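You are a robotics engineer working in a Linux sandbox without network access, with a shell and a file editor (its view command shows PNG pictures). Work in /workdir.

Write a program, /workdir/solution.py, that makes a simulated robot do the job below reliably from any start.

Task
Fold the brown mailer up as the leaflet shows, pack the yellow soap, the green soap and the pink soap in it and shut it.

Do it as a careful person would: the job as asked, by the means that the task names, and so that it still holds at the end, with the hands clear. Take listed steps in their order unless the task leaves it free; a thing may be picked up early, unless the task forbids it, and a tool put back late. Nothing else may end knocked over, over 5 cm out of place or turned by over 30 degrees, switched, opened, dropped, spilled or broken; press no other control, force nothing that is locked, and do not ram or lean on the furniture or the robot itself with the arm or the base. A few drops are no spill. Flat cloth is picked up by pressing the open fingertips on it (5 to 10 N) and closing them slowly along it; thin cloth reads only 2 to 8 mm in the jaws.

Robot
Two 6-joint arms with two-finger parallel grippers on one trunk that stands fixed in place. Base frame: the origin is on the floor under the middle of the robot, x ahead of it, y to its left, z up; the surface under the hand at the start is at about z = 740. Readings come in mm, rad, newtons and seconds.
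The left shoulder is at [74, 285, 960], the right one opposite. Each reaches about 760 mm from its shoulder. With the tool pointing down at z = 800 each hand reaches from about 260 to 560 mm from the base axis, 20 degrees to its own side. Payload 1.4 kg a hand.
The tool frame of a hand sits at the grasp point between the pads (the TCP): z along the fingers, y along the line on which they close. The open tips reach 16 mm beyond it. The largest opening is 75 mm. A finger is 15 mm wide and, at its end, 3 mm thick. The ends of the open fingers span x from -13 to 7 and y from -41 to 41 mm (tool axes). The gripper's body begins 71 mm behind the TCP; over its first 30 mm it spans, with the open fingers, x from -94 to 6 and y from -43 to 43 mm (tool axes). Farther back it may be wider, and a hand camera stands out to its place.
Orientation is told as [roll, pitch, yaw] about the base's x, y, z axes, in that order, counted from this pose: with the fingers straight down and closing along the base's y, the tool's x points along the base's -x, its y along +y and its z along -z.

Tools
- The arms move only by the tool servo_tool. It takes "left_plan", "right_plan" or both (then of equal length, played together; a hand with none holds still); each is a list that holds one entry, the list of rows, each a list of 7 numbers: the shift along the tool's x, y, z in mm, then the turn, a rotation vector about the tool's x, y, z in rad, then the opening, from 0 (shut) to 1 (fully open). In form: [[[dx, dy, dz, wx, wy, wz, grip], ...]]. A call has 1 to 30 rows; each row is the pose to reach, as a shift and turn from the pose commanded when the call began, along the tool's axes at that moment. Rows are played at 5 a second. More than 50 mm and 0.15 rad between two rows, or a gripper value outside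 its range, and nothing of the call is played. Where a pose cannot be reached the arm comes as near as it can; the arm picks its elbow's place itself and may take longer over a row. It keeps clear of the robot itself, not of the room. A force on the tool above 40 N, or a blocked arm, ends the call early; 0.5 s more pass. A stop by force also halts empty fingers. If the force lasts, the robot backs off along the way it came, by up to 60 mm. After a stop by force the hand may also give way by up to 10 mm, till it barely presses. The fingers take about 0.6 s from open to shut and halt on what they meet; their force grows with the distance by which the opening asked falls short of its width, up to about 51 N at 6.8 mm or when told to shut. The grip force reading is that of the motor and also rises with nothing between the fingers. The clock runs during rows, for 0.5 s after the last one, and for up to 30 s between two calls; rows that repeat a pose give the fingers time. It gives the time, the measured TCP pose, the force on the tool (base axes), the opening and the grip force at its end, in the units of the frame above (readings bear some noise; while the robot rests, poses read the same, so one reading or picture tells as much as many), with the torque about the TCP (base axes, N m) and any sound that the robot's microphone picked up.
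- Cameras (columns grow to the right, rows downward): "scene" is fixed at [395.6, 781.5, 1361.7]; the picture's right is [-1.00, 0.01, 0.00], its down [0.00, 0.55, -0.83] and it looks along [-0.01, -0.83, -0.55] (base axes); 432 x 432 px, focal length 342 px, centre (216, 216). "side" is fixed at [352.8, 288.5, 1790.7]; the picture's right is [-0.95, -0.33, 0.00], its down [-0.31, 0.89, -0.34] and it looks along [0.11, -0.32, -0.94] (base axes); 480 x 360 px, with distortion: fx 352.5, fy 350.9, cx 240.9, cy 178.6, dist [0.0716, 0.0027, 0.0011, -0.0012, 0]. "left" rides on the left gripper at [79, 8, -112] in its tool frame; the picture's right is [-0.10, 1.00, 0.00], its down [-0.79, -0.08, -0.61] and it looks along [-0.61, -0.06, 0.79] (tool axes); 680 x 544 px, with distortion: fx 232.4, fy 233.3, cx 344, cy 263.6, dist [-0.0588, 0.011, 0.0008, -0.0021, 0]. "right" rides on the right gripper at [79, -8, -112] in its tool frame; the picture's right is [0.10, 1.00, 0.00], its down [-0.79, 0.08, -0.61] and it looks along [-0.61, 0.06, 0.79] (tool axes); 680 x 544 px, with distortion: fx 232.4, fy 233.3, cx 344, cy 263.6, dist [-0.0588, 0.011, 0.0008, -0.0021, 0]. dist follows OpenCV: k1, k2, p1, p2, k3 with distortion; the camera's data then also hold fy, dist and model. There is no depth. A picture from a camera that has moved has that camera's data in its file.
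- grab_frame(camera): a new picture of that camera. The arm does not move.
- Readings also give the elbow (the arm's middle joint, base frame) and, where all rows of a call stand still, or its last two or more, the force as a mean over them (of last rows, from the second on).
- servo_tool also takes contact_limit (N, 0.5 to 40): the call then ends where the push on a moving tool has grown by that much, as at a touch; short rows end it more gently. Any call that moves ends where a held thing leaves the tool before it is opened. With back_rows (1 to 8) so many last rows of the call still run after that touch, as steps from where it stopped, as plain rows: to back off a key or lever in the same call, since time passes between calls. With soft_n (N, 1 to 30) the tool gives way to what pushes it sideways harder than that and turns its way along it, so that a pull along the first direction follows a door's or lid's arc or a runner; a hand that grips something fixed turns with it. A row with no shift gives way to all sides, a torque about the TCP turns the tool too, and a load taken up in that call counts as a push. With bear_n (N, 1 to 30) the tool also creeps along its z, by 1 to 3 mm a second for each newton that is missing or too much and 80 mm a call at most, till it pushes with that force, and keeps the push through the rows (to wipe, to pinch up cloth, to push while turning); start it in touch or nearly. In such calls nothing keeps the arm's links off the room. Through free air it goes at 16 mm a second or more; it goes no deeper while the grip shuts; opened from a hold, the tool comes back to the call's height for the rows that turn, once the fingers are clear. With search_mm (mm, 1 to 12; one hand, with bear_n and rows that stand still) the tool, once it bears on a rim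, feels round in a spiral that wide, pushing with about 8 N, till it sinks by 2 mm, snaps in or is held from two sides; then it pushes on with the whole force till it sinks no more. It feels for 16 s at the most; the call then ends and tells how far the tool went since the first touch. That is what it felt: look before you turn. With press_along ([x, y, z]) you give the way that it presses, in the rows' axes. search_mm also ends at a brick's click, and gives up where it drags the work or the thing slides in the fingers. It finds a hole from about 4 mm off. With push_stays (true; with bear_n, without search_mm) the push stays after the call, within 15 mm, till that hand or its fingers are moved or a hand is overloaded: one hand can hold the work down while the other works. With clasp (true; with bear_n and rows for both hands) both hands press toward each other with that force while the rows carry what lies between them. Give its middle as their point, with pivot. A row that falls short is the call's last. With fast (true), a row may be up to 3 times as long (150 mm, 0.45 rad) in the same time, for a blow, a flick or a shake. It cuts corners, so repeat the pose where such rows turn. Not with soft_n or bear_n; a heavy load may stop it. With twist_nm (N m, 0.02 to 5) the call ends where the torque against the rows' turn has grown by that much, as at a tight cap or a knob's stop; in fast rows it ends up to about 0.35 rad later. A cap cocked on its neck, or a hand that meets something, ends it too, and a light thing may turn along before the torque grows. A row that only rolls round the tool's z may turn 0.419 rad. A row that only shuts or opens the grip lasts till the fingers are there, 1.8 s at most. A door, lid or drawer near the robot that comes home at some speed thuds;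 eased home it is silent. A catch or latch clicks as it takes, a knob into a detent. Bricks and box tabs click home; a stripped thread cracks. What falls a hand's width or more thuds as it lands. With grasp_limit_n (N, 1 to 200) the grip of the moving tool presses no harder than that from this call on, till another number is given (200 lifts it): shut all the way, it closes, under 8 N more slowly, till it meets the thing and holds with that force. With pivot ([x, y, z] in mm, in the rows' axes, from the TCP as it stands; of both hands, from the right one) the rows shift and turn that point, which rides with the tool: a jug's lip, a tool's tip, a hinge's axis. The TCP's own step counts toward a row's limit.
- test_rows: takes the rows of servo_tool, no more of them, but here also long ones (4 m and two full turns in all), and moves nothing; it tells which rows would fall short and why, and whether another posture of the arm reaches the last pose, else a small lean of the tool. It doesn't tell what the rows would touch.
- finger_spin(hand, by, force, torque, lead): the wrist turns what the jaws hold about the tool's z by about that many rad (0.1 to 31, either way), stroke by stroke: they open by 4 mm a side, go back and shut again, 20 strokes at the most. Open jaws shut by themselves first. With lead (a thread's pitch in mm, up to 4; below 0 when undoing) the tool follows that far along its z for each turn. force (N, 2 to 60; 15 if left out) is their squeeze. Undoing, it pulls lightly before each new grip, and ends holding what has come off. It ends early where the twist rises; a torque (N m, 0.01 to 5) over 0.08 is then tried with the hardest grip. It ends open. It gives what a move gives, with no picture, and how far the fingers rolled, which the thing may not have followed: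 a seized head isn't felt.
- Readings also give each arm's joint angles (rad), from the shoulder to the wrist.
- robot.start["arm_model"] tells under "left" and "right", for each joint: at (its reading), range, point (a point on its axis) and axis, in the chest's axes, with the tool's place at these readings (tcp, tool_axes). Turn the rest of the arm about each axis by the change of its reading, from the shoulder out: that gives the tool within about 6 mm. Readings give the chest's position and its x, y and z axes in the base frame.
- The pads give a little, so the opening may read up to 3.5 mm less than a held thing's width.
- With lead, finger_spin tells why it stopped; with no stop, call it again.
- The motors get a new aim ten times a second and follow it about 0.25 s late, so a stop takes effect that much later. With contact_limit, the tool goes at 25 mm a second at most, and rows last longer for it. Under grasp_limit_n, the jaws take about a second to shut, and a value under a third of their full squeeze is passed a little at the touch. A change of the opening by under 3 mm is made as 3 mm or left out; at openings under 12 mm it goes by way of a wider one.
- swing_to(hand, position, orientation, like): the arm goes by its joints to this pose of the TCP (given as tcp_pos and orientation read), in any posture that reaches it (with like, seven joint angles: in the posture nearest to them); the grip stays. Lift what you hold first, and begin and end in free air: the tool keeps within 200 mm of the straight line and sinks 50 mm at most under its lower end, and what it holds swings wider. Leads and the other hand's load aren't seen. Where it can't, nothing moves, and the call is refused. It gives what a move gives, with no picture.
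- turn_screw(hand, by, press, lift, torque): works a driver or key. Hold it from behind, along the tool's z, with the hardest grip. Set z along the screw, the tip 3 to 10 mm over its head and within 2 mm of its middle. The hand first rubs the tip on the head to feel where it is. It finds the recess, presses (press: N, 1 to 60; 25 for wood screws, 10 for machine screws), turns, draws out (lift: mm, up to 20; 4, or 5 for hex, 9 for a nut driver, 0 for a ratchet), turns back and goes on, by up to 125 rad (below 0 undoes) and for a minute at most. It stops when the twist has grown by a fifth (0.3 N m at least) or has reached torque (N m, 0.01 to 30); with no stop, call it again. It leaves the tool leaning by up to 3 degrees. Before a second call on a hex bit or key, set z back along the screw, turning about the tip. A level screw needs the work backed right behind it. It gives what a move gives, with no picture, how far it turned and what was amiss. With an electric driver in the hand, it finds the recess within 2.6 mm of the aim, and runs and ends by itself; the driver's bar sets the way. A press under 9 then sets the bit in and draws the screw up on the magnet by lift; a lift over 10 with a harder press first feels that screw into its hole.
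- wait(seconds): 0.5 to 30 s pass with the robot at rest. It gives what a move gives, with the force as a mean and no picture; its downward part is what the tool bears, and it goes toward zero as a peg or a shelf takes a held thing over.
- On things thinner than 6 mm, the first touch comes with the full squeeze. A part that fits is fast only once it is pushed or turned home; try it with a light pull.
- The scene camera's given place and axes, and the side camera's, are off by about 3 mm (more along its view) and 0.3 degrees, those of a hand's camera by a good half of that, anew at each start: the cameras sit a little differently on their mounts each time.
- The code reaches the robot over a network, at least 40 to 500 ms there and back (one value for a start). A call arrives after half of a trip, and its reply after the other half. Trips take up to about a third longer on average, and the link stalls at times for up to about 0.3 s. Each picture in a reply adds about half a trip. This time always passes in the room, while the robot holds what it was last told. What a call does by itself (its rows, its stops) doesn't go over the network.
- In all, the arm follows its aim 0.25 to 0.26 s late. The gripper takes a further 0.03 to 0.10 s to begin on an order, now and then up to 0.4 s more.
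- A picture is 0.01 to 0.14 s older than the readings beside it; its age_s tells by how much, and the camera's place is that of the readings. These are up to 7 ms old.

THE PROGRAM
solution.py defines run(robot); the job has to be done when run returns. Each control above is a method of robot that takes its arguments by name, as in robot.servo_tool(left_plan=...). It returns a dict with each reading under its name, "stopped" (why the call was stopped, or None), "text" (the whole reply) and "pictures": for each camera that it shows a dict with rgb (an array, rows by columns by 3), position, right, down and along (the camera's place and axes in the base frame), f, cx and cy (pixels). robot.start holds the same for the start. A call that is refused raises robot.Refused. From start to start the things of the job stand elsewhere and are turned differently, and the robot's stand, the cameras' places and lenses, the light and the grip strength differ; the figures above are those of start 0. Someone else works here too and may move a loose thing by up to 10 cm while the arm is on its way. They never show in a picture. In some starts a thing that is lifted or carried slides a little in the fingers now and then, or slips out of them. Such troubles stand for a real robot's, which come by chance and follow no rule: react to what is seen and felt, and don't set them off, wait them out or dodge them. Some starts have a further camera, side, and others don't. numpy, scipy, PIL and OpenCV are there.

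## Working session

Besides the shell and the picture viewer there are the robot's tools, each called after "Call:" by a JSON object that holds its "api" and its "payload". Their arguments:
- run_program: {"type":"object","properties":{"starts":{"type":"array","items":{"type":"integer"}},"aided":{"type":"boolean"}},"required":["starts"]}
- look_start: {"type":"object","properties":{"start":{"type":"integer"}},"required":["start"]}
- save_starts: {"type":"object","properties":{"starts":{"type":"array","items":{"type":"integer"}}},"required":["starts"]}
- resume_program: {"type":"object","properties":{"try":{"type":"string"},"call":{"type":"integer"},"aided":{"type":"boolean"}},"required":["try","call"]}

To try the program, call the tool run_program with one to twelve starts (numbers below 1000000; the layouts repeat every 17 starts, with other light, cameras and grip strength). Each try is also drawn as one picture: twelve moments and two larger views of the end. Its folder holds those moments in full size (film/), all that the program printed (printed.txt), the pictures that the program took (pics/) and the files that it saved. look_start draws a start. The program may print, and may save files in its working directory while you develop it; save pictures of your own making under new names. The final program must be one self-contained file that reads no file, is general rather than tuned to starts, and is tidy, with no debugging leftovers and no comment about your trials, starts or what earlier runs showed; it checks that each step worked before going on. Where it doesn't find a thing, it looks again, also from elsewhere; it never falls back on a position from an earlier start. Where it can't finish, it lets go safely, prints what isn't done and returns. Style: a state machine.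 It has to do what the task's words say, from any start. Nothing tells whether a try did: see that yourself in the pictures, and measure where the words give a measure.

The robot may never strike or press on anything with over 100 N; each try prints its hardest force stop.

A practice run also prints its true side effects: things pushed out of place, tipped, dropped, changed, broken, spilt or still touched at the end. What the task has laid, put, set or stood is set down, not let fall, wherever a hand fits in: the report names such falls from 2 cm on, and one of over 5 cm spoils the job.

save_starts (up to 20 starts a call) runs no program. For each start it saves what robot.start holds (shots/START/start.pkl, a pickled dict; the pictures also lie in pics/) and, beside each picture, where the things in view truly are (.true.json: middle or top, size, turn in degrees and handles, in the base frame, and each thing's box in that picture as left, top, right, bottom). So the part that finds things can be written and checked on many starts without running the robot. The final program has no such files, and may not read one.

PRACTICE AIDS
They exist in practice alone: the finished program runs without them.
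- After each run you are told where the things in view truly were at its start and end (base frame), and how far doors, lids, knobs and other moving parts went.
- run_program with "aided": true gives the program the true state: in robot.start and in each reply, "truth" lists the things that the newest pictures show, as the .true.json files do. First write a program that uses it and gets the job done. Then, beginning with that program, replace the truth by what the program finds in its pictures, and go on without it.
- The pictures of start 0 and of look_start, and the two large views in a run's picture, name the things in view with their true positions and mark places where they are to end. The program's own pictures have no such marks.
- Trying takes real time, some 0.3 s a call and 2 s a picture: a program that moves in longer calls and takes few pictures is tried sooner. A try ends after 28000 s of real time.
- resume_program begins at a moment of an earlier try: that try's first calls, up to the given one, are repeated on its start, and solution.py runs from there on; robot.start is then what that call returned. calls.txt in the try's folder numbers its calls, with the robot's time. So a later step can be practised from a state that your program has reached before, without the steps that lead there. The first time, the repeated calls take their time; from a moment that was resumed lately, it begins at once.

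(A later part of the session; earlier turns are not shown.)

Call:
{"api": "run_program", "payload": {"starts": [1053,1054,1055,1056,1057,1058], "aided": true}}

```text
start 1053: the program ran to its end; ended at 837 s after 441 calls; force stops 0; side effects: honey soap was dropped, not set down; rose soap was dropped, not set down; yellow soap was let fall 8 cm into its place; pink soap was let fall 5 cm into its place; picture: runs/125_start1053/film.png
truly, at the start (base frame, mm): brown mailer middle [359.0, -43.0, 741.0], turned -123.0 degrees; yellow soap middle [337.0, 229.0, 748.0], turned -89.0 degrees; brown mailer inside top [362.0, -46.0, 743.0], turned -123.0 degrees; green soap middle [363.0, -437.0, 748.0], turned -65.0 degrees; pink soap middle [514.0, -383.0, 748.0], turned -60.0 degrees; brown mailer front wall middle [290.0, 2.0, 741.0], turned to 0.0 degrees (shut 90.0, open 0.0); brown mailer left front ear middle [355.0, 100.0, 741.0], turned to -0.0 degrees (shut 90.0, open 0.0); brown mailer right front ear middle [226.0, -97.0, 741.0], turned to -0.0 degrees (shut 90.0, open 0.0); brown mailer left outer wall middle [430.0, 65.0, 741.0], turned to -0.0 degrees (shut 90.0, open 0.0); brown mailer right outer wall middle [288.0, -152.0, 741.0], turned to -0.0 degrees (shut 90.0, open 0.0); brown mailer left wall top middle [449.0, 94.0, 741.0], turned to -0.0 degrees (shut 90.0, open 0.0); brown mailer back wall middle [428.0, -89.0, 741.0], turned to -0.0 degrees (shut 90.0, open 0.0); brown mailer right wall top middle [268.0, -181.0, 741.0], turned to -0.0 degrees (shut 90.0, open 0.0); brown mailer left inner wall middle [468.0, 123.0, 741.0], turned to -0.0 degrees (shut 90.0, open 0.0); brown mailer left back ear middle [491.0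, 10.0, 741.0], turned to 0.0 degrees (shut 90.0, open 0.0); brown mailer right back ear middle [363.0, -186.0, 741.0], turned to 0.0 degrees (shut 90.0, open 0.0)
truly, at the end (base frame, mm): brown mailer middle [385.0, -19.0, 741.0], turned -91.0 degrees; yellow soap middle [369.0, 40.0, 751.0], turned 88.0 degrees; brown mailer inside top [389.0, -19.0, 743.0], turned -91.0 degrees; green soap middle [364.0, -101.0, 815.0], turned -86.0 degrees; pink soap middle [377.0, -54.0, 775.0], turned -100.0 degrees; brown mailer left lid wing middle [441.0, 91.0, 854.0], turned to -1.2 degrees (shut 90.0, open 0.0); brown mailer right lid wing middle [437.0, -129.0, 854.0], turned to 0.0 degrees (shut 90.0, open 0.0); brown mailer left wall top middle [386.0, 77.0, 805.0], turned to 79.2 degrees (shut 90.0, open 0.0); brown mailer right wall top middle [384.0, -114.0, 805.0], turned to 79.9 degrees (shut 90.0, open 0.0); brown mailer left outer wall middle [386.0, 80.0, 773.0], turned to 89.6 degrees (shut 90.0, open 0.0); brown mailer right outer wall middle [384.0, -117.0, 773.0], turned to 89.6 degrees (shut 90.0, open 0.0); brown mailer left inner wall middle [386.0, 73.0, 775.0], turned to 100.0 degrees (shut 90.0, open 0.0); brown mailer right inner wall middle [384.0, -110.0, 775.0], turned to 99.4 degrees (shut 90.0, open 0.0); brown mailer left back ear middle [416.0, 76.0, 772.0], turned to 89.5 degrees (shut 90.0, open 0.0); brown mailer right back ear middle [413.0, -114.0, 772.0], turned to 89.5 degrees (shut 90.0, open 0.0); brown mailer tuck flap middle [441.0, -19.0, 932.0], turned to -0.0 degrees (shut 90.0, open 0.0)
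truly, parts that move: brown mailer front wall turns from 90 (shut) to 0 (open) degrees: 0 at the start, 0 to 150.1 on the way, 89.2 at the end; brown mailer left front ear turns from 90 (shut) to 0 (open) degrees: -0 at the start, -40.5 to 160.7 on the way, 89.5 at the end; brown mailer right front ear turns from 90 (shut) to 0 (open) degrees: -0 at the start, -40.5 to 158.6 on the way, 89.5 at the end; brown mailer left outer wall turns from 90 (shut) to 0 (open) degrees: -0 at the start, -0 to 90.5 on the way, 89.6 at the end; brown mailer right outer wall turns from 90 (shut) to 0 (open) degrees: -0 at the start, -0 to 90.4 on the way, 89.6 at the end; brown mailer left wall top turns from 90 (shut) to 0 (open) degrees: -0 at the start, -0 to 81.2 on the way, 79.2 at the end; brown mailer back wall turns from 90 (shut) to 0 (open) degrees: -0 at the start, -0 to 91.5 on the way, 89.2 at the end; brown mailer right wall top turns from 90 (shut) to 0 (open) degrees: -0 at the start, -0 to 87 on the way, 79.9 at the end
Trouble in PACK: DROPPED
Trouble in PACK: DROPPED
Trouble in PACK: DROPPED
Not done: packing the pink soap, shutting the lid.

start 1054: the program ran to its end; ended at 926 s after 535 calls; force stops 0; side effects: honey soap was dropped, not set down; yellow soap was let fall 7 cm into its place; picture: runs/125_start1054/film.png
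truly, at the start (base frame, mm): brown mailer middle [371.0, -9.0, 741.0], turned -105.0 degrees; yellow soap middle [337.0, 270.0, 748.0], turned -115.0 degrees; brown mailer inside top [375.0, -10.0, 743.0], turned -105.0 degrees; green soap middle [333.0, -352.0, 748.0], turned -125.0 degrees; pink soap middle [510.0, -338.0, 748.0], turned -106.0 degrees; brown mailer left front ear middle [322.0, 126.0, 741.0], turned to -0.0 degrees (shut 90.0, open 0.0); brown mailer front wall middle [291.0, 12.0, 741.0], turned to 0.0 degrees (shut 90.0, open 0.0); brown mailer left outer wall middle [404.0, 117.0, 741.0], turned to -0.0 degrees (shut 90.0, open 0.0); brown mailer left wall top middle [413.0, 151.0, 741.0], turned to -0.0 degrees (shut 90.0, open 0.0); brown mailer left inner wall middle [422.0, 183.0, 741.0], turned to -0.0 degrees (shut 90.0, open 0.0); brown mailer left back ear middle [480.0, 84.0, 741.0], turned to 0.0 degrees (shut 90.0, open 0.0); brown mailer back wall middle [452.0, -30.0, 741.0], turned to -0.0 degrees (shut 90.0, open 0.0); brown mailer right front ear middle [262.0, -102.0, 741.0], turned to -0.0 degrees (shut 90.0, open 0.0); brown mailer right inner wall middle [320.0, -201.0, 741.0], turned to -0.0 degrees (shut 90.0, open 0.0); brown mailer right wall top middle [329.0, -168.0, 741.0], turned to -0.0 degrees (shut 90.0, open 0.0); brown mailer right outer wall middle [338.0, -134.0, 741.0], turned to -0.0 degrees (shut 90.0, open 0.0)
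truly, at the end (base frame, mm): brown mailer middle [383.0, -21.0, 741.0], turned -88.0 degrees; yellow soap middle [368.0, 18.0, 751.0], turned 95.0 degrees; brown mailer inside top [387.0, -21.0, 743.0], turned -88.0 degrees; green soap middle [402.0, -75.0, 751.0], turned -88.0 degrees; pink soap middle [398.0, 26.0, 768.0], turned -88.0 degrees; brown mailer left wall top middle [379.0, 74.0, 805.0], turned to 80.4 degrees (shut 90.0, open 0.0); brown mailer right wall top middle [387.0, -116.0, 805.0], turned to 80.2 degrees (shut 90.0, open 0.0); brown mailer left lid wing middle [380.0, 66.0, 779.0], turned to 89.1 degrees (shut 90.0, open 0.0); brown mailer left outer wall middle [378.0, 77.0, 773.0], turned to 89.6 degrees (shut 90.0, open 0.0); brown mailer left inner wall middle [379.0, 70.0, 775.0], turned to 98.8 degrees (shut 90.0, open 0.0); brown mailer right lid wing middle [388.0, -109.0, 779.0], turned to 89.1 degrees (shut 90.0, open 0.0); brown mailer right outer wall middle [387.0, -120.0, 773.0], turned to 89.6 degrees (shut 90.0, open 0.0); brown mailer right inner wall middle [387.0, -113.0, 775.0], turned to 99.1 degrees (shut 90.0, open 0.0); brown mailer lid middle [383.0, -21.0, 802.0], turned to 91.5 degrees (shut 90.0, open 0.0); brown mailer front wall middle [331.0, -24.0, 773.0], turned to 89.2 degrees (shut 90.0, open 0.0); brown mailer tuck flap middle [334.0, -23.0, 772.0], turned to 88.1 degrees (shut 90.0, open 0.0)
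truly, parts that move: brown mailer left front ear turns from 90 (shut) to 0 (open) degrees: -0 at the start, -25.9 to 159.1 on the way, 89.5 at the end; brown mailer front wall turns from 90 (shut) to 0 (open) degrees: 0 at the start, 0 to 145.8 on the way, 89.2 at the end; brown mailer left outer wall turns from 90 (shut) to 0 (open) degrees: -0 at the start, -0 to 90.6 on the way, 89.6 at the end; brown mailer left wall top turns from 90 (shut) to 0 (open) degrees: -0 at the start, -0 to 81.4 on the way, 80.4 at the end; brown mailer left inner wall turns from 90 (shut) to 0 (open) degrees: -0 at the start, -0 to 110.4 on the way, 98.8 at the end; brown mailer left back ear turns from 90 (shut) to 0 (open) degrees: 0 at the start, 0 to 158.6 on the way, 89.5 at the end; brown mailer back wall turns from 90 (shut) to 0 (open) degrees: -0 at the start, -0 to 92.7 on the way, 91.2 at the end; brown mailer right front ear turns from 90 (shut) to 0 (open) degrees: -0 at the start, -25.9 to 155.5 on the way, 89.5 at the end
Trouble in PACK: DROPPED
Trouble in PACK: stopped in row 10 (right hand): the held thing left the tool; the commanded pose is now the measured one
Trouble in PACK: stopped in row 6 (right hand): the held thing left the tool; the commanded pose is now the measured one
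The mailer is folded, packed and shut.

start 1055: the program ran to its end; ended at 600 s after 365 calls; force stops 0; side effects: honey soap was dropped, not set down; yellow soap was let fall 7 cm into its place; picture: runs/125_start1055/film.png
truly, at the start (base frame, mm): brown mailer middle [419.0, 148.0, 741.0], turned -117.0 degrees; yellow soap middle [396.0, 376.0, 748.0], turned -61.0 degrees; brown mailer inside top [422.0, 146.0, 743.0], turned -117.0 degrees; green soap middle [367.0, -260.0, 748.0], turned -99.0 degrees; pink soap middle [479.0, -274.0, 748.0], turned -76.0 degrees; brown mailer right inner wall middle [330.0, -30.0, 741.0], turned to -0.0 degrees (shut 90.0, open 0.0); brown mailer right wall top middle [345.0, 0.0, 741.0], turned to -0.0 degrees (shut 90.0, open 0.0); brown mailer front wall middle [345.0, 185.0, 741.0], turned to 0.0 degrees (shut 90.0, open 0.0); brown mailer right outer wall middle [361.0, 31.0, 741.0], turned to -0.0 degrees (shut 90.0, open 0.0); brown mailer left front ear middle [398.0, 289.0, 741.0], turned to -0.0 degrees (shut 90.0, open 0.0); brown mailer right back ear middle [439.0, 6.0, 741.0], turned to 0.0 degrees (shut 90.0, open 0.0); brown mailer right front ear middle [293.0, 79.0, 741.0], turned to -0.0 degrees (shut 90.0, open 0.0); brown mailer left outer wall middle [477.0, 264.0, 741.0], turned to -0.0 degrees (shut 90.0, open 0.0); brown mailer left wall top middle [492.0, 295.0, 741.0], turned to -0.0 degrees (shut 90.0, open 0.0); brown mailer right lid wing middle [516.0, -24.0, 741.0], turned to 0.0 degrees (shut 90.0, open 0.0); brown mailer back wall middle [493.0, 110.0, 741.0], turned to -0.0 degrees (shut 90.0, open 0.0)
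truly, at the end (base frame, mm): brown mailer middle [391.0, 16.0, 741.0], turned -92.0 degrees; yellow soap middle [375.0, 156.0, 748.0], turned 87.0 degrees; brown mailer inside top [395.0, 16.0, 743.0], turned -92.0 degrees; green soap middle [367.0, -260.0, 748.0], turned -99.0 degrees; pink soap middle [479.0, -274.0, 748.0], turned -76.0 degrees; brown mailer right lid wing middle [441.0, -96.0, 854.0], turned to -1.2 degrees (shut 90.0, open 0.0); brown mailer left lid wing middle [449.0, 124.0, 854.0], turned to 0.0 degrees (shut 90.0, open 0.0); brown mailer right wall top middle [387.0, -79.0, 805.0], turned to 79.5 degrees (shut 90.0, open 0.0); brown mailer left wall top middle [394.0, 111.0, 805.0], turned to 81.3 degrees (shut 90.0, open 0.0); brown mailer right outer wall middle [387.0, -82.0, 773.0], turned to 89.6 degrees (shut 90.0, open 0.0); brown mailer left outer wall middle [395.0, 115.0, 773.0], turned to 89.6 degrees (shut 90.0, open 0.0); brown mailer right inner wall middle [387.0, -75.0, 775.0], turned to 99.8 degrees (shut 90.0, open 0.0); brown mailer left inner wall middle [394.0, 107.0, 775.0], turned to 98.0 degrees (shut 90.0, open 0.0); brown mailer left back ear middle [424.0, 110.0, 772.0], turned to 89.4 degrees (shut 90.0, open 0.0); brown mailer tuck flap middle [447.0, 14.0, 932.0], turned to -0.0 degrees (shut 90.0, open 0.0); brown mailer lid middle [445.0, 14.0, 854.0], turned to -0.9 degrees (shut 90.0, open 0.0)
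truly, parts that move: brown mailer right inner wall turns from 90 (shut) to 0 (open) degrees: -0 at the start, -0 to 110.4 on the way, 99.8 at the end; brown mailer right wall top turns from 90 (shut) to 0 (open) degrees: -0 at the start, -0 to 80.6 on the way, 79.5 at the end; brown mailer front wall turns from 90 (shut) to 0 (open) degrees: 0 at the start, 0 to 148.8 on the way, 89.2 at the end; brown mailer right outer wall turns from 90 (shut) to 0 (open) degrees: -0 at the start, -0 to 90.5 on the way, 89.6 at the end; brown mailer left front ear turns from 90 (shut) to 0 (open) degrees: -0 at the start, -35.3 to 157.8 on the way, 89.4 at the end; brown mailer right back ear turns from 90 (shut) to 0 (open) degrees: 0 at the start, 0 to 158.6 on the way, 89.5 at the end; brown mailer right front ear turns from 90 (shut) to 0 (open) degrees: -0 at the start, -35.3 to 156.6 on the way, 89.5 at the end; brown mailer left outer wall turns from 90 (shut) to 0 (open) degrees: -0 at the start, -0 to 90.4 on the way, 89.6 at the end
Trouble in PACK: DROPPED
Trouble in PACK: the yellow soap is not where it was
Not done: packing the yellow soap, packing the green soap, packing the pink soap, shutting the lid.

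start 1056: the program ran to its end; ended at 580 s after 373 calls; force stops 3, the hardest at 52 N; side effects: honey soap was dropped, not set down; mint soap was dropped, not set down; yellow soap was let fall 7 cm into its place; green soap was let fall 9 cm into its place; picture: runs/125_start1056/film.png
truly, at the start (base frame, mm): brown mailer middle [351.0, 33.0, 741.0], turned -31.0 degrees; yellow soap middle [360.0, 331.0, 748.0], turned -57.0 degrees; brown mailer inside top [353.0, 37.0, 743.0], turned -31.0 degrees; green soap middle [288.0, -320.0, 748.0], turned -102.0 degrees; pink soap middle [408.0, -302.0, 748.0], turned -82.0 degrees; brown mailer right front ear middle [411.0, -97.0, 741.0], turned to -0.0 degrees (shut 90.0, open 0.0); brown mailer left outer wall middle [240.0, 100.0, 741.0], turned to -0.0 degrees (shut 90.0, open 0.0); brown mailer left wall top middle [210.0, 117.0, 741.0], turned to -0.0 degrees (shut 90.0, open 0.0); brown mailer left front ear middle [209.0, 23.0, 741.0], turned to -0.0 degrees (shut 90.0, open 0.0); brown mailer front wall middle [309.0, -38.0, 741.0], turned to 0.0 degrees (shut 90.0, open 0.0); brown mailer left back ear middle [292.0, 163.0, 741.0], turned to 0.0 degrees (shut 90.0, open 0.0); brown mailer left inner wall middle [180.0, 135.0, 741.0], turned to -0.0 degrees (shut 90.0, open 0.0); brown mailer back wall middle [394.0, 105.0, 741.0], turned to -0.0 degrees (shut 90.0, open 0.0); brown mailer right outer wall middle [463.0, -33.0, 741.0], turned to -0.0 degrees (shut 90.0, open 0.0); brown mailer right wall top middle [493.0, -51.0, 741.0], turned to -0.0 degrees (shut 90.0, open 0.0); brown mailer right inner wall middle [522.0, -68.0, 741.0], turned to -0.0 degrees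 (shut 90.0, open 0.0)
truly, at the end (base frame, mm): brown mailer middle [395.0, 12.0, 741.0], turned -93.0 degrees; yellow soap middle [381.0, 84.0, 764.0], turned -97.0 degrees; brown mailer inside top [399.0, 12.0, 743.0], turned -93.0 degrees; green soap middle [374.0, -117.0, 748.0], turned -104.0 degrees; pink soap middle [408.0, -302.0, 748.0], turned -82.0 degrees; brown mailer right lid wing middle [443.0, -100.0, 854.0], turned to -1.4 degrees (shut 90.0, open 0.0); brown mailer left lid wing middle [453.0, 119.0, 854.0], turned to 0.0 degrees (shut 90.0, open 0.0); brown mailer right wall top middle [390.0, -83.0, 804.0], turned to 92.9 degrees (shut 90.0, open 0.0); brown mailer left wall top middle [399.0, 107.0, 805.0], turned to 81.0 degrees (shut 90.0, open 0.0); brown mailer right outer wall middle [390.0, -86.0, 773.0], turned to 89.6 degrees (shut 90.0, open 0.0); brown mailer left outer wall middle [400.0, 110.0, 773.0], turned to 89.6 degrees (shut 90.0, open 0.0); brown mailer right inner wall middle [391.0, -79.0, 774.0], turned to 86.4 degrees (shut 90.0, open 0.0); brown mailer left inner wall middle [399.0, 103.0, 775.0], turned to 98.3 degrees (shut 90.0, open 0.0); brown mailer tuck flap middle [450.0, 9.0, 932.0], turned to -0.1 degrees (shut 90.0, open 0.0); brown mailer lid middle [448.0, 10.0, 854.0], turned to -1.1 degrees (shut 90.0, open 0.0); brown mailer front wall middle [343.0, 14.0, 773.0], turned to 89.4 degrees (shut 90.0, open 0.0)
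truly, parts that move: brown mailer right front ear turns from 90 (shut) to 0 (open) degrees: -0 at the start, -24.1 to 155.7 on the way, 89.4 at the end; brown mailer left outer wall turns from 90 (shut) to 0 (open) degrees: -0 at the start, -0 to 90.4 on the way, 89.6 at the end; brown mailer left wall top turns from 90 (shut) to 0 (open) degrees: -0 at the start, -0 to 81.1 on the way, 81 at the end; brown mailer left front ear turns from 90 (shut) to 0 (open) degrees: -0 at the start, -24.1 to 158.7 on the way, 89.5 at the end; brown mailer front wall turns from 90 (shut) to 0 (open) degrees: 0 at the start, 0 to 145.1 on the way, 89.4 at the end; brown mailer left back ear turns from 90 (shut) to 0 (open) degrees: 0 at the start, 0 to 156.6 on the way, 89.5 at the end; brown mailer left inner wall turns from 90 (shut) to 0 (open) degrees: -0 at the start, -0 to 110.3 on the way, 98.3 at the end; brown mailer back wall turns from 90 (shut) to 0 (open) degrees: -0 at the start, -0 to 92.7 on the way, 89.7 at the end
Trouble in PACK: DROPPED
Trouble in PACK: DROPPED
Trouble in PACK: stopped in row 2 (right hand): the force on the tool passed its limit at 49 N (the readings are from after the stop); the commanded pose is now the measured one
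Trouble in PACK: stopped in row 2 (right hand): the force on the tool passed its limit at 52 N (the readings are from after the stop); the commanded pose is now the measured one
Trouble in PACK: stopped in row 2 (right hand): the force on the tool passed its limit at 47 N (the readings are from after the stop); the commanded pose is now the measured one
Not done: packing the green soap, packing the pink soap, shutting the lid.

start 1057: the program ran to its end; ended at 641 s after 391 calls; force stops 0; side effects: honey soap was dropped, not set down; yellow soap was let fall 8 cm into its place; picture: runs/125_start1057/film.png
truly, at the start (base frame, mm): brown mailer middle [288.0, -18.0, 741.0], turned -116.0 degrees; yellow soap middle [309.0, 285.0, 748.0], turned -110.0 degrees; brown mailer inside top [292.0, -20.0, 743.0], turned -116.0 degrees; green soap middle [285.0, -373.0, 748.0], turned -63.0 degrees; pink soap middle [374.0, -386.0, 748.0], turned -96.0 degrees; brown mailer front wall middle [214.0, 18.0, 741.0], turned to 0.0 degrees (shut 90.0, open 0.0); brown mailer right back ear middle [311.0, -159.0, 741.0], turned to 0.0 degrees (shut 90.0, open 0.0); brown mailer right lid wing middle [389.0, -188.0, 741.0], turned to 0.0 degrees (shut 90.0, open 0.0); brown mailer left front ear middle [265.0, 123.0, 741.0], turned to -0.0 degrees (shut 90.0, open 0.0); brown mailer left outer wall middle [344.0, 99.0, 741.0], turned to -0.0 degrees (shut 90.0, open 0.0); brown mailer back wall middle [363.0, -54.0, 741.0], turned to -0.0 degrees (shut 90.0, open 0.0); brown mailer right wall top middle [217.0, -167.0, 741.0], turned to -0.0 degrees (shut 90.0, open 0.0); brown mailer right inner wall middle [202.0, -197.0, 741.0], turned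 to -0.0 degrees (shut 90.0, open 0.0); brown mailer right outer wall middle [232.0, -135.0, 741.0], turned to -0.0 degrees (shut 90.0, open 0.0); brown mailer left wall top middle [359.0, 131.0, 741.0], turned to -0.0 degrees (shut 90.0, open 0.0); brown mailer left back ear middle [413.0, 53.0, 741.0], turned to 0.0 degrees (shut 90.0, open 0.0)
truly, at the end (base frame, mm): brown mailer middle [388.0, -23.0, 741.0], turned -88.0 degrees; yellow soap middle [373.0, 129.0, 748.0], turned 40.0 degrees; brown mailer inside top [392.0, -23.0, 743.0], turned -88.0 degrees; green soap middle [285.0, -373.0, 748.0], turned -63.0 degrees; pink soap middle [374.0, -386.0, 748.0], turned -96.0 degrees; brown mailer left lid wing middle [436.0, 89.0, 854.0], turned to 0.0 degrees (shut 90.0, open 0.0); brown mailer right lid wing middle [446.0, -130.0, 854.0], turned to 0.0 degrees (shut 90.0, open 0.0); brown mailer left wall top middle [384.0, 72.0, 805.0], turned to 80.2 degrees (shut 90.0, open 0.0); brown mailer right wall top middle [392.0, -118.0, 805.0], turned to 79.6 degrees (shut 90.0, open 0.0); brown mailer left outer wall middle [384.0, 76.0, 773.0], turned to 89.6 degrees (shut 90.0, open 0.0); brown mailer left inner wall middle [384.0, 69.0, 775.0], turned to 99.1 degrees (shut 90.0, open 0.0); brown mailer right outer wall middle [392.0, -121.0, 773.0], turned to 89.6 degrees (shut 90.0, open 0.0); brown mailer right inner wall middle [392.0, -114.0, 775.0], turned to 99.6 degrees (shut 90.0, open 0.0); brown mailer right back ear middle [421.0, -117.0, 772.0], turned to 89.5 degrees (shut 90.0, open 0.0); brown mailer tuck flap middle [443.0, -20.0, 932.0], turned to 0.0 degrees (shut 90.0, open 0.0); brown mailer lid middle [441.0, -20.0, 854.0], turned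 to -1.0 degrees (shut 90.0, open 0.0)
truly, parts that move: brown mailer front wall turns from 90 (shut) to 0 (open) degrees: 0 at the start, 0 to 150.5 on the way, 89.4 at the end; brown mailer right back ear turns from 90 (shut) to 0 (open) degrees: 0 at the start, 0 to 156.1 on the way, 89.5 at the end; brown mailer right lid wing turns from 90 (shut) to 0 (open) degrees: 0 at the start, 0 to 0 on the way, 0 at the end; brown mailer left front ear turns from 90 (shut) to 0 (open) degrees: -0 at the start, -41.9 to 155.9 on the way, 89.5 at the end; brown mailer left outer wall turns from 90 (shut) to 0 (open) degrees: -0 at the start, -0 to 90.4 on the way, 89.6 at the end; brown mailer back wall turns from 90 (shut) to 0 (open) degrees: -0 at the start, -0 to 92.7 on the way, 89.6 at the end; brown mailer right wall top turns from 90 (shut) to 0 (open) degrees: -0 at the start, -0 to 82.1 on the way, 79.6 at the end; brown mailer right inner wall turns from 90 (shut) to 0 (open) degrees: -0 at the start, -0 to 110.3 on the way, 99.6 at the end
Trouble in PACK: DROPPED
Not done: packing the yellow soap, packing the green soap, packing the pink soap, shutting the lid.

start 1058: the program ran to its end; ended at 815 s after 458 calls; force stops 0; side effects: mint soap was dropped, not set down; green soap was let fall 8 cm into its place; picture: runs/125_start1058/film.png
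truly, at the start (base frame, mm): brown mailer middle [277.0, -58.0, 741.0], turned -83.0 degrees; yellow soap middle [287.0, 268.0, 748.0], turned -57.0 degrees; brown mailer inside top [281.0, -58.0, 743.0], turned -83.0 degrees; green soap middle [298.0, -377.0, 748.0], turned -102.0 degrees; pink soap middle [384.0, -331.0, 748.0], turned -85.0 degrees; brown mailer right inner wall middle [301.0, -256.0, 741.0], turned to -0.0 degrees (shut 90.0, open 0.0); brown mailer left outer wall middle [262.0, 71.0, 741.0], turned to -0.0 degrees (shut 90.0, open 0.0); brown mailer right wall top middle [297.0, -222.0, 741.0], turned to -0.0 degrees (shut 90.0, open 0.0); brown mailer left wall top middle [258.0, 105.0, 741.0], turned to -0.0 degrees (shut 90.0, open 0.0); brown mailer left back ear middle [344.0, 68.0, 741.0], turned to 0.0 degrees (shut 90.0, open 0.0); brown mailer left front ear middle [182.0, 49.0, 741.0], turned to -0.0 degrees (shut 90.0, open 0.0); brown mailer right outer wall middle [293.0, -187.0, 741.0], turned to -0.0 degrees (shut 90.0, open 0.0); brown mailer back wall middle [360.0, -49.0, 741.0], turned to -0.0 degrees (shut 90.0, open 0.0); brown mailer left inner wall middle [254.0, 139.0, 741.0], turned to -0.0 degrees (shut 90.0, open 0.0); brown mailer front wall middle [195.0, -68.0, 741.0], turned to 0.0 degrees (shut 90.0, open 0.0); brown mailer right back ear middle [372.0, -165.0, 741.0], turned to 0.0 degrees (shut 90.0, open 0.0)
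truly, at the end (base frame, mm): brown mailer middle [388.0, -30.0, 741.0], turned -88.0 degrees; yellow soap middle [392.0, 23.0, 751.0], turned -87.0 degrees; brown mailer inside top [392.0, -30.0, 743.0], turned -88.0 degrees; green soap middle [369.0, -171.0, 761.0], turned -91.0 degrees; pink soap middle [384.0, -331.0, 748.0], turned -85.0 degrees; brown mailer left lid wing middle [437.0, 82.0, 854.0], turned to -0.5 degrees (shut 90.0, open 0.0); brown mailer right lid wing middle [446.0, -138.0, 854.0], turned to 0.0 degrees (shut 90.0, open 0.0); brown mailer left wall top middle [385.0, 65.0, 805.0], turned to 82.7 degrees (shut 90.0, open 0.0); brown mailer right wall top middle [392.0, -125.0, 805.0], turned to 79.8 degrees (shut 90.0, open 0.0); brown mailer left outer wall middle [384.0, 68.0, 773.0], turned to 89.6 degrees (shut 90.0, open 0.0); brown mailer right outer wall middle [392.0, -129.0, 773.0], turned to 89.6 degrees (shut 90.0, open 0.0); brown mailer left inner wall middle [385.0, 61.0, 775.0], turned to 96.6 degrees (shut 90.0, open 0.0); brown mailer right inner wall middle [392.0, -121.0, 775.0], turned to 99.4 degrees (shut 90.0, open 0.0); brown mailer tuck flap middle [443.0, -28.0, 932.0], turned to -0.0 degrees (shut 90.0, open 0.0); brown mailer lid middle [442.0, -28.0, 854.0], turned to -0.6 degrees (shut 90.0, open 0.0); brown mailer front wall middle [337.0, -32.0, 773.0], turned to 89.4 degrees (shut 90.0, open 0.0)
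truly, parts that move: brown mailer right inner wall turns from 90 (shut) to 0 (open) degrees: -0 at the start, -0 to 110.4 on the way, 99.4 at the end; brown mailer left outer wall turns from 90 (shut) to 0 (open) degrees: -0 at the start, -0 to 90.5 on the way, 89.6 at the end; brown mailer right wall top turns from 90 (shut) to 0 (open) degrees: -0 at the start, -0 to 79.8 on the way, 79.8 at the end; brown mailer left wall top turns from 90 (shut) to 0 (open) degrees: -0 at the start, -0 to 84.2 on the way, 82.7 at the end; brown mailer left back ear turns from 90 (shut) to 0 (open) degrees: 0 at the start, 0 to 157.3 on the way, 89.4 at the end; brown mailer left front ear turns from 90 (shut) to 0 (open) degrees: -0 at the start, -32 to 157.6 on the way, 89.4 at the end; brown mailer right outer wall turns from 90 (shut) to 0 (open) degrees: -0 at the start, -0 to 90.5 on the way, 89.6 at the end; brown mailer back wall turns from 90 (shut) to 0 (open) degrees: -0 at the start, -0 to 92.7 on the way, 89.4 at the end
Trouble in PACK: DROPPED
Trouble in PACK: DROPPED
Trouble in PACK: the green soap is not where it was
Trouble in PACK: the green soap is not where it was
Trouble in PACK: the green soap is not where it was
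Not done: packing the green soap, packing the pink soap, shutting the lid.
```

```bash
cd /workdir; cp dev/solution_123.py solution.py; cat src/p[0-9]*.py | diff - solution.py && echo same; for r in runs/125_*; do echo $r; grep "DROP \|SOAPS\|TROUBLE\|  ~ \|^== \(FIND_SOAP\|MOVE_SOAP\|PACK\)" $r/log.txt | sed -n '/PACK/,$p' | grep -v "DROPPED" | cut -c1-150 | uniq | head -22; done
```

```text
same
runs/125_start1053
== PACK ['yellow'] call 270 t=526
  SOAPS {} y[-305  -40    6] yaw-91 tilt0 g[416 -20   8] yaw-65 tilt0 p[362 130   8] yaw-60 tilt0
  DROP yellow at X=84
  ~ y84 off55in
== PACK ['green'] call 295 t=568
  SOAPS {'y': -26} y[-61 -15  10] yaw88 tilt180 g[416 -21   7] yaw-65 tilt0 p[361 130   7] yaw-60 tilt0
  DROP green at X=87
== PACK ['pink'] call 320 t=613
  SOAPS {'y': -26, 'g': 40} y[-62 -15  10] yaw88 tilt180 g[ 84 -22  74] yaw-89 tilt7 p[360 132   7] yaw-60 tilt0
  DROP pink at X=26
  ~ p0 off28in
  ~ p55 off16in
== FIND_SOAP ['pink'] call 345 t=656
  SOAPS {'y': -26, 'g': 40} y[-62 -15  10] yaw88 tilt180 g[ 79 -19  74] yaw-86 tilt6 p[32 -7 34] yaw-100 tilt90
  ~ p0 off59in
  ~ p0 off31in
  ~ p16 off29in
  ~ p0 off17in
  ~ p19 off1in
  ~ p0 off21in
  ~ p51 off22in
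  ~ p0 off25in
runs/125_start1054
== PACK ['yellow'] call 228 t=399
  DROP yellow at X=83
  ~ y62 off58in
  ~ y54 off48in
== FIND_SOAP ['yellow'] call 253 t=435
  SOAPS {} y[-41 -15  10] yaw95 tilt180 g[335 -58   7] yaw-125 tilt0 p[324 120   7] yaw-106 tilt0
  ~ y50 off31in
  ~ y47 off58in
  ~ y52 off28in
  ~ y49 off49in
  ~ y53 off58in
  ~ y61 off60in
  ~ y55 off48in
== FIND_SOAP ['yellow'] call 277 t=488
  SOAPS {} y[-41 -16  10] yaw95 tilt180 g[336 -58   7] yaw-125 tilt0 p[325 119   6] yaw-106 tilt0
  ~ y50 off31in
  ~ y43 off48in
  ~ y53 off31in
  ~ y47 off49in
  ~ y53 off58in
  ~ y61 off60in
  ~ y55 off48in
runs/125_start1055
== PACK ['yellow'] call 246 t=395
  DROP yellow at X=104
== FIND_SOAP ['yellow'] call 271 t=429
  SOAPS {} y[-139  -22    7] yaw87 tilt180 g[277 -16   6] yaw-99 tilt0 p[287  97   6] yaw-76 tilt0
== FIND_SOAP ['yellow'] call 295 t=478
  SOAPS {} y[-139  -23    7] yaw87 tilt180 g[277 -16   6] yaw-99 tilt0 p[287  97   6] yaw-76 tilt0
== FIND_SOAP ['yellow'] call 319 t=525
  SOAPS {} y[-140  -23    7] yaw87 tilt180 g[276 -16   6] yaw-99 tilt0 p[286  96   6] yaw-76 tilt0
== FIND_SOAP ['yellow'] call 343 t=571
  SOAPS {} y[-140  -23    7] yaw87 tilt180 g[276 -16   6] yaw-99 tilt0 p[286  97   6] yaw-76 tilt0
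== PACK ['yellow'] call 352 t=584
  SOAPS {} y[-140  -23    7] yaw87 tilt180 g[276 -16   6] yaw-99 tilt0 p[286  96   6] yaw-76 tilt0
  !! TROUBLE Trouble('the yellow soap is not where it was') ['pack:1923', 'take:1857']
runs/125_start1056
== PACK ['yellow'] call 273 t=448
  SOAPS {} y[-318  -52    7] yaw-57 tilt0 g[402 -29   7] yaw-90 tilt0 p[311  34   7] yaw-82 tilt0
  DROP yellow at X=92
== PACK ['green'] call 298 t=482
  SOAPS {'y': -94} y[-62 -17  25] yaw81 tilt106 g[403 -29   7] yaw-90 tilt0 p[312  33   7] yaw-82 tilt0
  DROP green at X=124
== PACK ['green'] call 325 t=519
  SOAPS {'y': -94} y[-69 -17  23] yaw81 tilt90 g[130 -11   7] yaw-104 tilt0 p[313  34   7] yaw-82 tilt0
  !! TROUBLE Trouble('stopped in row 2 (right hand): the force on the tool passed its limit at 49 N (the readings are from after the stop); the comman
== PACK ['green'] call 341 t=540
  SOAPS {'y': -94} y[-69 -16  22] yaw-98 tilt90 g[130 -12   7] yaw-104 tilt0 p[313  32   7] yaw-82 tilt0
  !! TROUBLE Trouble('stopped in row 2 (right hand): the force on the tool passed its limit at 52 N (the readings are from after the stop); the comman
== PACK ['green'] call 357 t=560
  SOAPS {'y': -94} y[-69 -17  23] yaw-97 tilt90 g[132 -14   7] yaw-104 tilt0 p[315  30   7] yaw-82 tilt0
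  !! TROUBLE Trouble('stopped in row 2 (right hand): the force on the tool passed its limit at 47 N (the readings are from after the stop); the comman
runs/125_start1057
== PACK ['yellow'] call 270 t=426
  SOAPS {} y[-313  -21    7] yaw-90 tilt0 g[ 346 -120    6] yaw-63 tilt0 p[363 -32   7] yaw-96 tilt0
  DROP yellow at X=103
== FIND_SOAP ['yellow'] call 295 t=459
  SOAPS {} y[-151  -11    7] yaw40 tilt180 g[ 346 -121    7] yaw-63 tilt0 p[363 -33   7] yaw-96 tilt0
== FIND_SOAP ['yellow'] call 319 t=508
  SOAPS {} y[-152  -11    7] yaw40 tilt180 g[ 346 -122    7] yaw-63 tilt0 p[363 -33   7] yaw-96 tilt0
== FIND_SOAP ['yellow'] call 343 t=554
  SOAPS {} y[-152  -12    7] yaw40 tilt180 g[ 345 -122    7] yaw-63 tilt0 p[362 -34   7] yaw-96 tilt0
== FIND_SOAP ['yellow'] call 367 t=599
  SOAPS {} y[-153  -12    7] yaw40 tilt180 g[ 345 -122    7] yaw-63 tilt0 p[362 -33   7] yaw-96 tilt0
runs/125_start1058
== PACK ['yellow'] call 298 t=560
  SOAPS {} y[-299  -34    7] yaw-89 tilt0 g[403  62   6] yaw-89 tilt0 p[311  -3   6] yaw-85 tilt0
  DROP yellow at X=135
== PACK ['yellow'] call 323 t=599
  SOAPS {} y[-151  -24    7] yaw-84 tilt0 g[404  63   6] yaw-89 tilt0 p[312  -2   6] yaw-85 tilt0
== PACK ['green'] call 346 t=640
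  SOAPS {'y': -53} y[-53   1  10] yaw-87 tilt0 g[395  47   6] yaw-89 tilt0 p[301 -15   6] yaw-85 tilt0
  DROP green at X=147
== FIND_SOAP ['green'] call 371 t=679
  SOAPS {'y': -53} y[-53   2  10] yaw-87 tilt0 g[141 -26  20] yaw-91 tilt90 p[301 -15   6] yaw-85 tilt0
== PACK ['green'] call 383 t=698
  SOAPS {'y': -53} y[-53   2  10] yaw-87 tilt0 g[141 -26  19] yaw-91 tilt90 p[301 -14   6] yaw-85 tilt0
  ~ g1 off21
  !! TROUBLE Trouble('the green soap is not where it was') ['pack:1923', 'take:1857']
== FIND_SOAP ['green'] call 396 t=715
  SOAPS {'y': -53} y[-52   2  10] yaw-87 tilt0 g[141 -26  20] yaw-91 tilt90 p[301 -14   7] yaw-85 tilt0
== PACK ['green'] call 408 t=734
  SOAPS {'y': -53} y[-53   2  10] yaw-87 tilt0 g[141 -26  19] yaw-91 tilt90 p[301 -15   6] yaw-85 tilt0
  ~ g1 off15
  !! TROUBLE Trouble('the green soap is not where it was') ['pack:1923', 'take:1857']
== FIND_SOAP ['green'] call 421 t=752
  SOAPS {'y': -53} y[-53   2  10] yaw-87 tilt0 g[141 -26  19] yaw-91 tilt90 p[301 -15   6] yaw-85 tilt0
```

```bash
cd /workdir && cmp solution.py dev/solution_123.py && echo same && wc -l solution.py src/p*.py && ls runs | tail -20
```

```text
same
  2069 solution.py
   237 src/p1_geometry.py
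   119 src/p2_mailer.py
   580 src/p3_sight.py
   250 src/p4_motion.py
   125 src/p5_poses.py
   758 src/p6_job.py
  4138 total
123_start1042
123_start1043
123_start1044
123_start1045
124_start1046
124_start1047
124_start1048
124_start1049
124_start1050
124_start1051
124_start1052
124_start250007
124_start610331
124_start873412
125_start1053
125_start1054
125_start1055
125_start1056
125_start1057
125_start1058
```

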